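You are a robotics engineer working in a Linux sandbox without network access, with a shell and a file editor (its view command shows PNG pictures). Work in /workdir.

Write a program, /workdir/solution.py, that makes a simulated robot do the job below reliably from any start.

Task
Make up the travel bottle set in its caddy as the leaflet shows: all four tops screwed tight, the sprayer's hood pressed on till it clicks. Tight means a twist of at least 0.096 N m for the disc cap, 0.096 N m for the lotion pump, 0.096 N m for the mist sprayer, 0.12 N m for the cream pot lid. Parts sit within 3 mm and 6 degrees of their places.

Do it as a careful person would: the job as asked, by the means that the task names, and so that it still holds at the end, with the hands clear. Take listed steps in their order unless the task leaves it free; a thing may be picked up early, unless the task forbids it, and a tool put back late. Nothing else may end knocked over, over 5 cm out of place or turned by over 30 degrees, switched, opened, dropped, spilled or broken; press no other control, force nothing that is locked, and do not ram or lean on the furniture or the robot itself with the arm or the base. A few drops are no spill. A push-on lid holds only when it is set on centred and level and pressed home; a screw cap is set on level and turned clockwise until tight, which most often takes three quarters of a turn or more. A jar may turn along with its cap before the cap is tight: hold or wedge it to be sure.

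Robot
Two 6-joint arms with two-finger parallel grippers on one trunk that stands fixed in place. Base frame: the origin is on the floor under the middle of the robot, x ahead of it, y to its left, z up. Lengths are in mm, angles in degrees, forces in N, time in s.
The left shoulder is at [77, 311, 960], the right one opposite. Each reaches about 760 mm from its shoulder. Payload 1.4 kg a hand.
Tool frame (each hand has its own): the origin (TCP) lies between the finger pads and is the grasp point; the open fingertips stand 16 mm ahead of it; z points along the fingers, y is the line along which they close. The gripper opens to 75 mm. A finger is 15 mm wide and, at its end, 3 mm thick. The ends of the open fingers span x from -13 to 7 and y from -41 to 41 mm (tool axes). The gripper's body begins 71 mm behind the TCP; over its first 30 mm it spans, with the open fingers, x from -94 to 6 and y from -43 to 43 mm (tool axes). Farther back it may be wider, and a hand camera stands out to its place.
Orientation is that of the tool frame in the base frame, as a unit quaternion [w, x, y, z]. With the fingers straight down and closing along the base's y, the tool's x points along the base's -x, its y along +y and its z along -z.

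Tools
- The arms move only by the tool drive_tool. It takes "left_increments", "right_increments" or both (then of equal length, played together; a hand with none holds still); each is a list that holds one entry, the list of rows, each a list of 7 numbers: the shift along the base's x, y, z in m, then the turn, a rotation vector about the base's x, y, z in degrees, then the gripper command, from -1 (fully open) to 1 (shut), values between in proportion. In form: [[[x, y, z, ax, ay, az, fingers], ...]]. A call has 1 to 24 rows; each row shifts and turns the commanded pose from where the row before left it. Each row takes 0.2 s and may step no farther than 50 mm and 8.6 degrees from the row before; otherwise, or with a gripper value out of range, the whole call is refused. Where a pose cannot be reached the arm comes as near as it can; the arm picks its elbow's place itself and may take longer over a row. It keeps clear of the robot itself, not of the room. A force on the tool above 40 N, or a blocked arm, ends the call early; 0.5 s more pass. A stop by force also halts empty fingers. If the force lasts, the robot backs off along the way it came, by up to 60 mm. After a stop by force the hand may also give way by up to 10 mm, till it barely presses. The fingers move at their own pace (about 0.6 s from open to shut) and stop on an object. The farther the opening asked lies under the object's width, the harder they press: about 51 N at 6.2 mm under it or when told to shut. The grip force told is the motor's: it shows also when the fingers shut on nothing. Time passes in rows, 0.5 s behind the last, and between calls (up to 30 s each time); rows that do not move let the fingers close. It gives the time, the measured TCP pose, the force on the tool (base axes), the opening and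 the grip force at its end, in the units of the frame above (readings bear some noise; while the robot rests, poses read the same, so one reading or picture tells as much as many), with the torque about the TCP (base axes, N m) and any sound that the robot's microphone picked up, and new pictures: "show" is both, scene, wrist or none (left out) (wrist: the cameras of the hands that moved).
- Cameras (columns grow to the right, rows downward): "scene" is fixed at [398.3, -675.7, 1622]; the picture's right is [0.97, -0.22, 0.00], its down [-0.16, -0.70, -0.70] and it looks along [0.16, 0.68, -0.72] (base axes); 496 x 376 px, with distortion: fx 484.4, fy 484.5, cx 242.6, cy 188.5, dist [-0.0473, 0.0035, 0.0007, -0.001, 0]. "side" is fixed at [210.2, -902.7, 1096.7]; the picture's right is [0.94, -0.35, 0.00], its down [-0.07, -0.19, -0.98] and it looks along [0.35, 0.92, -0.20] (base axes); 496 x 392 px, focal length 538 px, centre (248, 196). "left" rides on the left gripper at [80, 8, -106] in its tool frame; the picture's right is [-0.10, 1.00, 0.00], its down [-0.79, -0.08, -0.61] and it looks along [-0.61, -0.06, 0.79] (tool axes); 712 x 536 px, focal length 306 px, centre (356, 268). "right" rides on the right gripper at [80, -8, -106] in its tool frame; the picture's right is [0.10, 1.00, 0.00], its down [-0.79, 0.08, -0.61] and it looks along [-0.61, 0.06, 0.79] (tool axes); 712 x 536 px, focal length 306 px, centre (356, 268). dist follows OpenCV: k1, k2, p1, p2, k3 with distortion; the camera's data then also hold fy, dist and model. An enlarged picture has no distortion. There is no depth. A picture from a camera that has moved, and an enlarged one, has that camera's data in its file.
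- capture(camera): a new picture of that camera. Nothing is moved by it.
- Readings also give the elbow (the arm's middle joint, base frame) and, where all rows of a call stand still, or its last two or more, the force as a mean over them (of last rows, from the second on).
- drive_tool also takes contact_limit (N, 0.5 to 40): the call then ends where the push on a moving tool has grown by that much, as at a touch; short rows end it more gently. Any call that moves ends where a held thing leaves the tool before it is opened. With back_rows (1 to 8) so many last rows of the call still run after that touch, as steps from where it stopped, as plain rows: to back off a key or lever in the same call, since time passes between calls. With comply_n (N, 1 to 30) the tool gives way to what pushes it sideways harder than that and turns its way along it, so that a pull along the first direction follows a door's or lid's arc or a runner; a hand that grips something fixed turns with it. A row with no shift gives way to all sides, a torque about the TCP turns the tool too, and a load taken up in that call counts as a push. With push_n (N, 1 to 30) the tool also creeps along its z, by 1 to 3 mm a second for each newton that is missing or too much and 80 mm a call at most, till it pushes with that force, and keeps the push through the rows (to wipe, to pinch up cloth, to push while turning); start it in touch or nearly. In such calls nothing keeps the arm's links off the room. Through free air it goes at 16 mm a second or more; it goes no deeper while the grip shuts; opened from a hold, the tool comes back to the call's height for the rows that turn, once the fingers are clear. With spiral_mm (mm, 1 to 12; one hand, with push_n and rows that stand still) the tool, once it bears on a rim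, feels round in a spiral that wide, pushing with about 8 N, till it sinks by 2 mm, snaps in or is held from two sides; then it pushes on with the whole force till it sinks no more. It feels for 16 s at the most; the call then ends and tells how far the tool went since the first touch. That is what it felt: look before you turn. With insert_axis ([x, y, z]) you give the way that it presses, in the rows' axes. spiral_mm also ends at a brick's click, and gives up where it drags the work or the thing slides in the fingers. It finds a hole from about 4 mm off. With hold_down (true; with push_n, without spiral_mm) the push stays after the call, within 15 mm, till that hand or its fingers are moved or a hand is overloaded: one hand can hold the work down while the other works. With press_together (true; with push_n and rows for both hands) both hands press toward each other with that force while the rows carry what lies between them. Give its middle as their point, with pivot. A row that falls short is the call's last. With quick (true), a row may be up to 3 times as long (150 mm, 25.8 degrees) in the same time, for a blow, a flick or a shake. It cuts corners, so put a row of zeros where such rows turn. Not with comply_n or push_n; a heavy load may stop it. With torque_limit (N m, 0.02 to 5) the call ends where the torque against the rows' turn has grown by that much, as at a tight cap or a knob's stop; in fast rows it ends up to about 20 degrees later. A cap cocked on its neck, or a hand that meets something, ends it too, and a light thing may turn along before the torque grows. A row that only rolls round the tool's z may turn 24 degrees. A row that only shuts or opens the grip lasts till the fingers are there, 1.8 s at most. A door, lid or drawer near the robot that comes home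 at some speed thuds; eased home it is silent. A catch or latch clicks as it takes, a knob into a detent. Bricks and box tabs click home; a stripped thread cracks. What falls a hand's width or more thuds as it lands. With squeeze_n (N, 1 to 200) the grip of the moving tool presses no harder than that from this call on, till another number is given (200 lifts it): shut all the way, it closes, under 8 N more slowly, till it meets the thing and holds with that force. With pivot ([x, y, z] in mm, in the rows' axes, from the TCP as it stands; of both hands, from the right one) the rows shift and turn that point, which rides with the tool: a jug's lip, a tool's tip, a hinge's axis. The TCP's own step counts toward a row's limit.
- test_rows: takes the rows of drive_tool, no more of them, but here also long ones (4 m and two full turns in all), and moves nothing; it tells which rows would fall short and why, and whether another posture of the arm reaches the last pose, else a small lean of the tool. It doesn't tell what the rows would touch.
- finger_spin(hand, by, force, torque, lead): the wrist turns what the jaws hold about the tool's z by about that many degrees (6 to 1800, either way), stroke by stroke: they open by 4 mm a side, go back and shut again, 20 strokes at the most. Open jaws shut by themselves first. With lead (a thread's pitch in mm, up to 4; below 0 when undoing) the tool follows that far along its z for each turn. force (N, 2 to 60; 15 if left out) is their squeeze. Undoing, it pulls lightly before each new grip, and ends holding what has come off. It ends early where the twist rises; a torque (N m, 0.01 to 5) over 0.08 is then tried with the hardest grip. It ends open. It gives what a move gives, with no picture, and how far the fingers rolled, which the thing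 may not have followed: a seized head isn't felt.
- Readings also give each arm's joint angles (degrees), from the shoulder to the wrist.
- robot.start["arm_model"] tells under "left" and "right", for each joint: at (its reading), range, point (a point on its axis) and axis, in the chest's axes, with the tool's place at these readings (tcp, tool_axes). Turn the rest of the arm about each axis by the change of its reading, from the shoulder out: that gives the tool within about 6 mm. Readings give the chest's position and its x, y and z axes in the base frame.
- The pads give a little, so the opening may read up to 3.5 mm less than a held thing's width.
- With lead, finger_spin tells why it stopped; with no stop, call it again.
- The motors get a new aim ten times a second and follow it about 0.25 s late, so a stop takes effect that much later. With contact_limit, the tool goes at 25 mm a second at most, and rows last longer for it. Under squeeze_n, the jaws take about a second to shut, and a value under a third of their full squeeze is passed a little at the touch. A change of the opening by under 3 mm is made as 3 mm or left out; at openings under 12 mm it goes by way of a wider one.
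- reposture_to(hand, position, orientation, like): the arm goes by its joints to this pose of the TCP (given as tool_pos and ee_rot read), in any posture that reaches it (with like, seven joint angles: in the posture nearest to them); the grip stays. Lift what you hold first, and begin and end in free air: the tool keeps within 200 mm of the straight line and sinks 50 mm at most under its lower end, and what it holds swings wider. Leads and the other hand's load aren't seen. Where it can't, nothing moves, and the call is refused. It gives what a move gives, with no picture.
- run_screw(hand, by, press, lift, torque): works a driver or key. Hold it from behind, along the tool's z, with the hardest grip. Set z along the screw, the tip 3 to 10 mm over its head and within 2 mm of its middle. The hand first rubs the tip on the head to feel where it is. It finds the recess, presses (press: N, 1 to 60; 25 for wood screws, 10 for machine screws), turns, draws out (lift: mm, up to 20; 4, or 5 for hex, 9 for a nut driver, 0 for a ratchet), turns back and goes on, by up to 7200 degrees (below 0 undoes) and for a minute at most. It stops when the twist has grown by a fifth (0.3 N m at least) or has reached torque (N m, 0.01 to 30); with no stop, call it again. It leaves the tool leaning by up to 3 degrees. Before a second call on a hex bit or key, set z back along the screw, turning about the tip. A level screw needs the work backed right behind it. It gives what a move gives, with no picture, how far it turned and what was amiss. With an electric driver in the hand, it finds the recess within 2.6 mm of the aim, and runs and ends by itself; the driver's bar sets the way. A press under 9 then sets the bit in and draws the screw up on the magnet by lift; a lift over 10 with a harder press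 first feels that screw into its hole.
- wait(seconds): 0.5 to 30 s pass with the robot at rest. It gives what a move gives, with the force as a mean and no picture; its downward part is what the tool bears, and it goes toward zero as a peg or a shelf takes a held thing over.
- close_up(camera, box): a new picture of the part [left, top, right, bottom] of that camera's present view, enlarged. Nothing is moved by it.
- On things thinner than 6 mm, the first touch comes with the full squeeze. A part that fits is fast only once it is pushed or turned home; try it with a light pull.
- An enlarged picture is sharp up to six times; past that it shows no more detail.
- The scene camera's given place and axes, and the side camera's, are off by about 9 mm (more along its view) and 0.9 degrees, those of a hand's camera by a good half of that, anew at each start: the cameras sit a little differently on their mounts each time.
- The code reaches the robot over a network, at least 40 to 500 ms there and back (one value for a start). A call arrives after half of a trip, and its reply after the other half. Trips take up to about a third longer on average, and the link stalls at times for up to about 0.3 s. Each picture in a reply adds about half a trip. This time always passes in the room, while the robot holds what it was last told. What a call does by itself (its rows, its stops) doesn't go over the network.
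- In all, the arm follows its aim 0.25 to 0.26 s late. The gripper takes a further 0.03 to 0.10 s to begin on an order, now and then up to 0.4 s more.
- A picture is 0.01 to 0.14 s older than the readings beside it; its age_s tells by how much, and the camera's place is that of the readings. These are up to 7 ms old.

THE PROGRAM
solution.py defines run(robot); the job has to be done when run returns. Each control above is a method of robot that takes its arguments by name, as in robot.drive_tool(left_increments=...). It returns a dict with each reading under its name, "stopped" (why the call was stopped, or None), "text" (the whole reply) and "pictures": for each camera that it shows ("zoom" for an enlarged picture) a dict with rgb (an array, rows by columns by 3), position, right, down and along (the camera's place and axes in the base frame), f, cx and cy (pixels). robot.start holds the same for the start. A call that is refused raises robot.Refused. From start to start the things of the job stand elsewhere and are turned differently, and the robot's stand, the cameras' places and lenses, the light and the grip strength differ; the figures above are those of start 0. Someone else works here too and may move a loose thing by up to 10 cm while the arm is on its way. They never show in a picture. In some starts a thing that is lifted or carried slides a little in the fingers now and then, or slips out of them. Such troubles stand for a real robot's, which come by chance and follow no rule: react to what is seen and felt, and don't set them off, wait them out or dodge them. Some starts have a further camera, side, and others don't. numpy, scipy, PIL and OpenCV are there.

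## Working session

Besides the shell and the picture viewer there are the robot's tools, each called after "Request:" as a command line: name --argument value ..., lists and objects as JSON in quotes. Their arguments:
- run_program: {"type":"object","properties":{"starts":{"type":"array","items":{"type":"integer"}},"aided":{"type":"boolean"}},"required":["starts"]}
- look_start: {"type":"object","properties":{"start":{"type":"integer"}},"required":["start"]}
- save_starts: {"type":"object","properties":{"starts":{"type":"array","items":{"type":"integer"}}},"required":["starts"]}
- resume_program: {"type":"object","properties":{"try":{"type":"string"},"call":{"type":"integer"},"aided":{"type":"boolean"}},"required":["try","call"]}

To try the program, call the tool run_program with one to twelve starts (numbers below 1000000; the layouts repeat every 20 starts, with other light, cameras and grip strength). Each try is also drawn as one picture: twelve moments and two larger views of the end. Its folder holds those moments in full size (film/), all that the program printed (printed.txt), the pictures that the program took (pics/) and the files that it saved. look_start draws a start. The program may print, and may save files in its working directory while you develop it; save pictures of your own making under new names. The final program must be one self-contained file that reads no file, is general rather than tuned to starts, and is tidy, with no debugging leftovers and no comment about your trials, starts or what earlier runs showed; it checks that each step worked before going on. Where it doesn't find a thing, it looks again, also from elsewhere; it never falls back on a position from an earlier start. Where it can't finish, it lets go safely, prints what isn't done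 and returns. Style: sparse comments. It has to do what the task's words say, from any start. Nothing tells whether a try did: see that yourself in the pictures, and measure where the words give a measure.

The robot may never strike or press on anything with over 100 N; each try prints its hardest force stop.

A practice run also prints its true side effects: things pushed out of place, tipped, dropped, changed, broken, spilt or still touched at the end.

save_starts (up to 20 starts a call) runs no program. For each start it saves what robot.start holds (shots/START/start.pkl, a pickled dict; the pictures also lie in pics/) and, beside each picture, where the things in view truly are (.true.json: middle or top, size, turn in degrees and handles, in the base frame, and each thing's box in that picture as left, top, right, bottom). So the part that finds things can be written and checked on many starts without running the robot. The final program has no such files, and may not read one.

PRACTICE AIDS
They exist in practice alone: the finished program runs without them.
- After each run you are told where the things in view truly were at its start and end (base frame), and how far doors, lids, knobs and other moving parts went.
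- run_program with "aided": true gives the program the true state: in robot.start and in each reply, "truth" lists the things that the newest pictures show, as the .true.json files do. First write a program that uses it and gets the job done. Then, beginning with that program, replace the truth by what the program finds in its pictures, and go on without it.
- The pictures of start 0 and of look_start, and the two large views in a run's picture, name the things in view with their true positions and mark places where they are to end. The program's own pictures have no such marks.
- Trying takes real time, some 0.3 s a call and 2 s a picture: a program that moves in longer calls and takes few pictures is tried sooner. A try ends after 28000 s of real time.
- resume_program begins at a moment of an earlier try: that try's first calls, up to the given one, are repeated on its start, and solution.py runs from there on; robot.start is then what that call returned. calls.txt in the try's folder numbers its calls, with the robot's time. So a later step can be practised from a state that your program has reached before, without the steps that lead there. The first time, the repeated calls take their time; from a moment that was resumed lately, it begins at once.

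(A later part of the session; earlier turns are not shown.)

```bash
cd /workdir && wc -l src/*.py tools/*.py && cat tools/build.sh
```

```text
   239 src/a_geo.py
   155 src/b_models.py
   392 src/c_vision.py
   202 src/d_arm.py
   151 src/e_scene.py
   120 src/f_motion.py
   249 src/g_handle.py
   160 src/h_job.py
    33 tools/base0.py
    24 tools/bench.py
    92 tools/boot.py
    22 tools/cols.py
    60 tools/dev.py
    45 tools/dims.py
     7 tools/dims2.py
     6 tools/draw.py
    49 tools/errm.py
    20 tools/fik.py
    27 tools/fing0.py
    35 tools/fing1.py
    29 tools/fit0.py
    22 tools/fit6.py
    34 tools/kin.py
    27 tools/lag.py
    29 tools/lag2.py
    15 tools/mkframes.py
    14 tools/mont.py
    38 tools/passive.py
    24 tools/rep.py
    50 tools/shapes_p.py
     7 tools/showdims.py
    30 tools/t_boot.py
    32 tools/x1.py
    26 tools/x2.py
    18 tools/x3.py
    33 tools/x4.py
    29 tools/x5.py
    25 tools/x6.py
    26 tools/x7.py
     9 tools/x8.py
    29 tools/x9.py
  2634 total
#!/bin/bash
# usage: build.sh [extra files...]  -> solution.py
cd /workdir; cat src/[a-h]_*.py "$@" > solution.py; python -c "import ast;ast.parse(open('solution.py').read())"
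```

```bash
cd /workdir && cat src/a_geo.py src/b_models.py
```

```text
"""Makes up the travel bottle set: bottles and pot into the caddy, then the tops and the hood.

The hand cameras are fitted to the edges of the board and of the things on it. That places the
things, shows how a held thing sits in the fingers, and teaches each arm where it truly is.
Lengths are in mm and angles in degrees; poses are 4 x 4 matrices in the base frame.
"""
from functools import cache
from itertools import product, takewhile
from operator import itemgetter
from typing import NamedTuple

import cv2
import numpy as np
from scipy.linalg import block_diag
from scipy.spatial import ConvexHull
from scipy.spatial.transform import Rotation

UP = np.array([0.0, 0.0, 1.0])
first = itemgetter(0)


class Trouble(Exception):
    """A step that has not worked."""


# ---------------------------------------------------------------- poses

def rot(vector):
    return Rotation.from_rotvec(np.array(vector, float), degrees=True).as_matrix()


def rotvec(R):
    return Rotation.from_matrix(R).as_rotvec(degrees=True)


def pose(place=(0, 0, 0), R=None):
    T = np.eye(4)
    T[:3, 3] = place
    if R is not None:
        T[:3, :3] = R
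    return T


def upright(place, yaw=0.0):
    return pose(place, rot(UP * yaw))


def inv(T):
    return pose(-T[:3, :3].T @ T[:3, 3], T[:3, :3].T)


def apply(T, points):
    return np.asarray(points, float) @ T[:3, :3].T + T[:3, 3]


def nudged(T, d):
    """T shifted by d[:3] and turned about its own origin by d[3:]."""
    return pose(T[:3, 3] + d[:3], rot(d[3:]) @ T[:3, :3])


def gap(A, B):
    """The nudge that takes B to A."""
    return np.r_[A[:3, 3] - B[:3, 3], rotvec(A[:3, :3] @ B[:3, :3].T)]


def shifted(T, shift):
    return pose(T[:3, 3] + shift, T[:3, :3])


def turn_about(point, vector):
    R = rot(vector)
    return pose(point - R @ point, R)


def between(A, B, step=20.0, turn=5.0):
    """Even steps from A to B, without A."""
    d = gap(B, A)
    n = int(np.ceil(max(norm(d[:3]) / step, norm(d[3:]) / turn, 0.5)))
    return [nudged(A, d * (k + 1) / n) for k in range(n)]


def yaw_of(T):
    return np.degrees(np.arctan2(T[1, 0] - T[0, 1], T[0, 0] + T[1, 1]))


def heading_of(T):
    """Where a hand points, by the line along which it closes."""
    return np.degrees(np.arctan2(-T[0, 1], T[1, 1]))


def lean_of(T):
    return np.degrees(np.arccos(np.clip(T[2, 2], -1, 1)))


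def wrap(angle, period=360.0):
    return (angle + period / 2) % period - period / 2


def unit(v):
    return v / np.maximum(np.linalg.norm(v, axis=-1, keepdims=True), 1e-9)


def norm(v):
    return float(np.linalg.norm(v))


def grid(*axes):
    return np.stack(np.meshgrid(*axes, indexing='ij'), -1).reshape(-1, len(axes)).astype(float)


# ---------------------------------------------------------------- shapes

class Solid:
    """A convex lump with the name of its colour."""

    def __init__(self, corners, colour):
        self.corners = np.array(corners, float)
        hull = ConvexHull(self.corners)
        self.planes = hull.equations[np.unique(hull.equations.round(3), axis=0, return_index=True)[1]]
        self.faces, self.normals = self.corners[hull.simplices], hull.equations[:, :3]
        self.middle = self.corners.mean(0)
        self.radius = np.linalg.norm(self.corners - self.middle, axis=1).max()
        self.colour = colour

    def distance(self, points):
        return (points @ self.planes[:, :3].T + self.planes[:, 3]).max(-1)

    def skin(self, spacing):
        """Points spread over the surface, and their normals."""
        a, b, c = self.faces.transpose(1, 0, 2)
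        areas = np.cumsum(np.linalg.norm(np.cross(b - a, c - a), axis=1) / 2)
        k = np.arange(max(6, int(areas[-1] / spacing ** 2))) + 0.5
        face = np.searchsorted(areas, k / len(k) * areas[-1])
        s, t = np.sqrt(k * 0.7548777 % 1)[:, None], (k * 0.5698403 % 1)[:, None]
        return a[face] * (1 - s) + b[face] * s * (1 - t) + c[face] * s * t, self.normals[face]


class Shape:
    """Solids, and points on the edges that a camera can see of them.

    An edge point is: place, tangent, radius of its rounding (signed, for the side), the
    direction in which it faces, the least cosine with that direction, and a weight.
    """

    def __init__(self, step=2.5):
        self.step, self.solids, self.edges = step, [], np.zeros((0, 12))

    def points(self, P, T, radius=0.0, facing=(0, 0, 0), cosine=-1.0, weight=1.0):
        rows = np.zeros((len(P), 12))
        rows[:, :3], rows[:, 3:6], rows[:, 6] = P, unit(np.asarray(T, float)), radius
        rows[:, 7:10], rows[:, 10], rows[:, 11] = facing, cosine, weight
        self.edges = np.vstack([self.edges, rows])

    def line(self, a, b, step=None, **options):
        a, b = np.array(a, float), np.array(b, float)
        n = max(2, int(norm(b - a) / (step or self.step)))
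        self.points(a + np.outer((np.arange(n) + 0.5) / n, b - a), b - a, **options)

    def loop(self, corners, **options):
        for a, b in zip(corners, np.roll(corners, -1, axis=0)):
            self.line(a, b, **options)

    def circle(self, r, z):
        a = np.linspace(0, 2 * np.pi, max(16, int(4 * np.pi * r / self.step)), endpoint=False)
        out = np.c_[np.cos(a), np.sin(a), 0 * a]
        return r * out + z * UP, np.cross(UP, out), out

    def ring(self, r, z, **options):
        self.points(*self.circle(r, z)[:2], **options)

    def drum(self, r, z0, z1, colour, rounding=0.0, outline=True):
        """An upright cylinder; its upper rim may be rounded."""
        a = np.linspace(0, 2 * np.pi, 16, endpoint=False)
        levels = (r, z0), (r, z1 - rounding), (r - rounding, z1)
        self.solids.append(Solid([(q * np.cos(t), q * np.sin(t), z) for t in a for q, z in levels], colour))
        for side in (1, -1) if outline else ():
            self.line((0, 0, z0 + 0.5), (0, 0, z1 - max(rounding, 0.5)), step=self.step / 2, radius=side * r)
            if rounding:
                P, tangents, out = self.circle(r - rounding, z1 - rounding)
                self.points(P, tangents, side * rounding, unit(out + UP), 0.7)

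    def crease(self, r, z):
        """The near edge of a flat top."""
        P, tangents, out = self.circle(r, z)
        self.points(P, tangents, 0, unit(out + 0.3 * UP), 0.3, 0.5)

    def block(self, low, high, colour, rounding=0.0, outline=True):
        low, high = np.array(low, float), np.array(high, float)
        middle, half, axes = (low + high) / 2, (high - low) / 2 - rounding, np.eye(3)
        signs = grid((-1, 1), (-1, 1), (-1, 1))
        self.solids.append(Solid([middle + s * (half + rounding * e) for s in signs for e in axes], colour))
        for k in range(3) if outline else ():
            for i, j in grid((-1, 1), (-1, 1)):
                out = i * axes[k - 1] + j * axes[k - 2]
                a, b = middle + (out - axes[k]) * half, middle + (out + axes[k]) * half
                if rounding:
                    for side in (rounding, -rounding):
                        self.line(a, b, radius=side, facing=unit(out), cosine=0.7)
                else:
                    self.line(a, b)

    def label(self, middle, facing, half_width, half_height, colour):
        middle, facing = np.array(middle, float), np.array(facing, float)
        side = np.cross(UP, facing) * half_width
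        corners = np.array([middle + i * side + j * half_height * UP for i, j in ((-1, -1), (1, -1), (1, 1), (-1, 1))])
        self.loop(corners, facing=facing, cosine=0.25)
        self.solids.append(Solid(np.vstack([corners, corners - 0.1 * facing]), colour))

    def finish(self, spacing):
        """Spreads coloured spots over the outside."""
        skins = [s.skin(spacing) for s in self.solids]
        P, N = (np.vstack([skin[k] for skin in skins]) for k in (0, 1))
        colours = np.concatenate([[list(COLOURS).index(s.colour)] * len(skin[0]) for s, skin in zip(self.solids, skins)])
        outside = np.all([s.distance(P + 0.05 * N) > 0 for s in self.solids], axis=0)
        outside &= np.all([s.distance(P + 0.15 * N) > 0 for s in self.solids], axis=0)
        self.spots, self.normals, self.colours = P[outside], N[outside], colours[outside]
        self.corners = np.vstack([s.corners for s in self.solids])
        self.middle = (self.corners.min(0) + self.corners.max(0)) / 2
        return self


def hidden(eye, points, placed_solids, shrink=0.45):
    """Which of the points lie behind one of the solids, given as (pose, solid)."""
    out = np.zeros(len(points), bool)
    rays = points - eye
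    length2 = (rays ** 2).sum(1)
    for T, solid in placed_solids:
        to_middle = apply(T, solid.middle) - eye
        t = np.clip(rays @ to_middle / length2, 0, 1)
        miss2 = ((rays * t[:, None] - to_middle) ** 2).sum(1)
        near = np.flatnonzero((miss2 < (solid.radius - min(shrink, 0)) ** 2) & ~out)
        if len(near):
            normals = solid.planes[:, :3] @ T[:3, :3].T
            outside = normals @ (eye - T[:3, 3]) + solid.planes[:, 3] + shrink
            rate = rays[near] @ normals.T
            cross = -outside / np.where(np.abs(rate) < 1e-9, 1e-9, rate)
            enter = np.where(rate < 0, cross, 0).max(1)
            out[near] = np.maximum(enter, 0) < np.where(rate >= 0, cross, 1).min(1).clip(None, 1)
    return out


# ---------------------------------------------------------------- the things; each stands on its origin

# Against the board: log red/green, log blue/green, log brightness; spread of hue and of brightness.
COLOURS = {
    'grey': (0.0, 0.0, -0.05, 0.035, 0.18), 'table': (0.21, -0.35, 0.3, 0.05, 0.25),
    'wood': (0.32, -0.47, -0.3, 0.06, 0.4), 'green': (-0.42, -0.47, -0.2, 0.07, 0.4),
    'orange': (0.5, -0.76, -0.1, 0.07, 0.4), 'blue': (-0.45, 0.31, -0.15, 0.06, 0.4),
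    'pink': (0.42, 0.09, 0.0, 0.06, 0.4), 'sky': (-0.2, 0.14, 0.1, 0.04, 0.35),
    'white': (0.05, -0.1, 0.42, 0.04, 0.3), 'black': (0.0, -0.02, -1.15, 0.06, 0.3),
    'finger': (0.07, -0.13, -0.9, 0.07, 0.3),
}
BOARD = (150.0, 260.0, 8.0)
BLOCK_HEIGHT = 65.4
CADDY_FLOOR = 6.0
POCKETS = {'green': (96.0, 22.9, 33.8), 'orange': (32.0, 22.9, 33.8), 'blue': (-32.0, 22.9, 33.8),
           'pot': (-98.0, 26.9, 25.8)}
TUBE = 60.0


def square(x, y, half, z):
    return [(x + i * half, y + j * half, z) for i, j in ((-1, -1), (1, -1), (1, 1), (-1, 1))]


def board_shape():
    s = Shape(6.0)
    s.block((-BOARD[0], -BOARD[1], -BOARD[2]), (BOARD[0], BOARD[1], 0), 'grey', 3.85)
    return s.finish(25)


def block_shape():
    s = Shape(3.5)
    s.block((-19.9, -67.4, 0), (19.9, 67.4, BLOCK_HEIGHT), 'wood')
    return s.finish(10)


def caddy_shape():
    s = Shape(3.0)
    s.block((-40, -135, 0), (40, 135, CADDY_FLOOR), 'wood', 1.5)
    for name, (y, half, top) in POCKETS.items():
        s.loop(square(0, y, half, top))
        s.loop(square(0, y, half - 3.2, top), weight=0.5)
        for low, high in zip(square(0, y, half, CADDY_FLOOR), square(0, y, half, top)):
            s.line(low, high)
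        outer, inner = square(0, y, half, CADDY_FLOOR), square(0, y, half - 4, CADDY_FLOOR)
        for k in range(4):
            foot = np.array([outer[k - 1], outer[k], inner[k - 1], inner[k]])
            s.solids.append(Solid(np.vstack([foot, foot + (top - CADDY_FLOOR) * UP]), 'wood'))
        if name != 'pot':
            s.label((-half - 0.12, y, 19.2), (-1, 0, 0), 20, 6, name)
    return s.finish(9)


def flask_shape(colour, half, shoulder, neck, lip, bore, top, label):
    s = Shape()
    s.block((-half, -half, 0), (half, half, shoulder), colour, 4.3)
    s.drum(neck, shoulder + 1, top - 2, colour)
    s.drum(lip, shoulder, top, colour, outline=False)
    s.ring(lip, top, weight=0.5)
    s.ring(bore, top)
    for facing in np.array([(1, 0, 0), (-1, 0, 0), (0, 1, 0), (0, -1, 0)]):
        s.label(facing * (half + 0.12) + UP * label[0], facing, *label[1:], 'white')
    return s.finish(6)


def bottle_shape(colour):
    return flask_shape(colour, 17.1, 74.5, 8.9, 8.2, 6.4, 88.8, (51.8, 12.6, 9.2))


def pot_shape():
    return flask_shape('pink', 21.05, 39.9, 17.2, 16.5, 15.0, 50.9, (28.7, 15.1, 7.6))


def cup_shape(colour, r, top, rounding):
    s = Shape()
    s.drum(r, 0, top, colour, rounding)
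    s.ring(r, 0)
    return s


def lid_shape():
    s = cup_shape('white', 21.15, 16.4, 1.2)
    s.crease(20.1, 16.4)
    return s.finish(5)


def hood_shape():
    return cup_shape('sky', 13.0, 25.5, 2.0).finish(3.5)


def disc_shape():
    s = cup_shape('black', 12.8, 15, 0)
    s.drum(12.3, 15, 24, 'black', 2.5)
    s.drum(9.5, 24, 24.4, 'green', outline=False)
    s.crease(9.5, 24.4)
    return s.finish(3.5)


def collar_shape():
    s = cup_shape('white', 13.05, 16.6, 1.4)
    for side in (1.6, -1.6):
        s.line((0, 0, -TUBE + 2), (0, 0, -1), radius=side)
    return s


def pump_shape():
    s = collar_shape()
    s.drum(3.9, 16.6, 27.8, 'white')
    s.drum(8.47, 27.8, 36.2, 'orange', 1.4)
    s.ring(8.47, 27.8)
    s.block((-20, -3, 30), (-7, 3, 36), 'orange', 1.2)
    return s.finish(3.0)


def sprayer_shape():
    s = collar_shape()
    s.drum(9.5, 16.6, 24.3, 'white', 2.0)
    s.drum(5.87, 24.3, 36.2, 'blue', 1.2)
    s.ring(5.87, 24.3)
    return s.finish(3.0)


# ---------------------------------------------------------------- the hand, in the tool's frame

@cache
def hand_solids(opening):
    """Fingers and body, as far as the hand's own camera sees them."""
    tip = [(x, y, 15.5) for x in (6.5, -7) for y in (-0.3, 2.2)]
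    knee = [(x, y, -11) for x in (6.5, -31) for y in (0, 6.5)]
    root = [(x, y, z) for x, z in ((6.5, -54), (6.5, -63), (-72, -54), (-90, -63)) for y in (2.5, 25)]
    fingers = [Solid((np.array(part) + (0, opening / 2, 0)) * (1, side, 1), 'finger')
               for side in (1, -1) for part in (tip + knee, knee + root)]
    return fingers + [Solid(grid((-94, 7), (-47, 47), (-60, -100)), 'finger')]


@cache
def hand_points(opening, camera):
    """Points all over the hand, for keeping it clear of things."""
    fingers, body = hand_solids(opening)[:4], hand_solids(opening)[4]
    wrist = Solid(grid((-85, -5), (-40, 40), (-100, -200)), 'finger')
    eye = Solid(camera + grid((-12, 16), (-13, 13), (-16, 12)), 'finger')
    stalk = Solid(np.vstack([camera + grid((-8, 8), (-10, 10), (-25, -8)), grid((-5,), (-10, 10), (-150, -115))]), 'finger')
    spacings = zip(fingers + [body, wrist, eye, stalk], (4, 8, 4, 8, 12, 25, 8, 15))
    return np.vstack([part for solid, spacing in spacings for part in (solid.skin(spacing)[0], solid.corners)])


def finger_shape(opening):
    s = Shape(2.0)
    lines = [((6, 2, 14), (6, 6.15, -9.4), 2), ((6.4, 7.4, -14.5), (6.4, 20.57, -46), 2),
             ((6, 0.3, 15.3), (6, 1.5, 15.3), 0.15), ((-10.05, -0.59, 13), (-49.1, 1.63, -30.75), 4)]
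    for side in (1, -1):
        for a, b, step in lines if opening > 30 else lines[:3]:
            s.line(*(np.array([a, b]) + (0, opening * 0.5085, 0)) * (1, side, 1), step=step)
    return s
```

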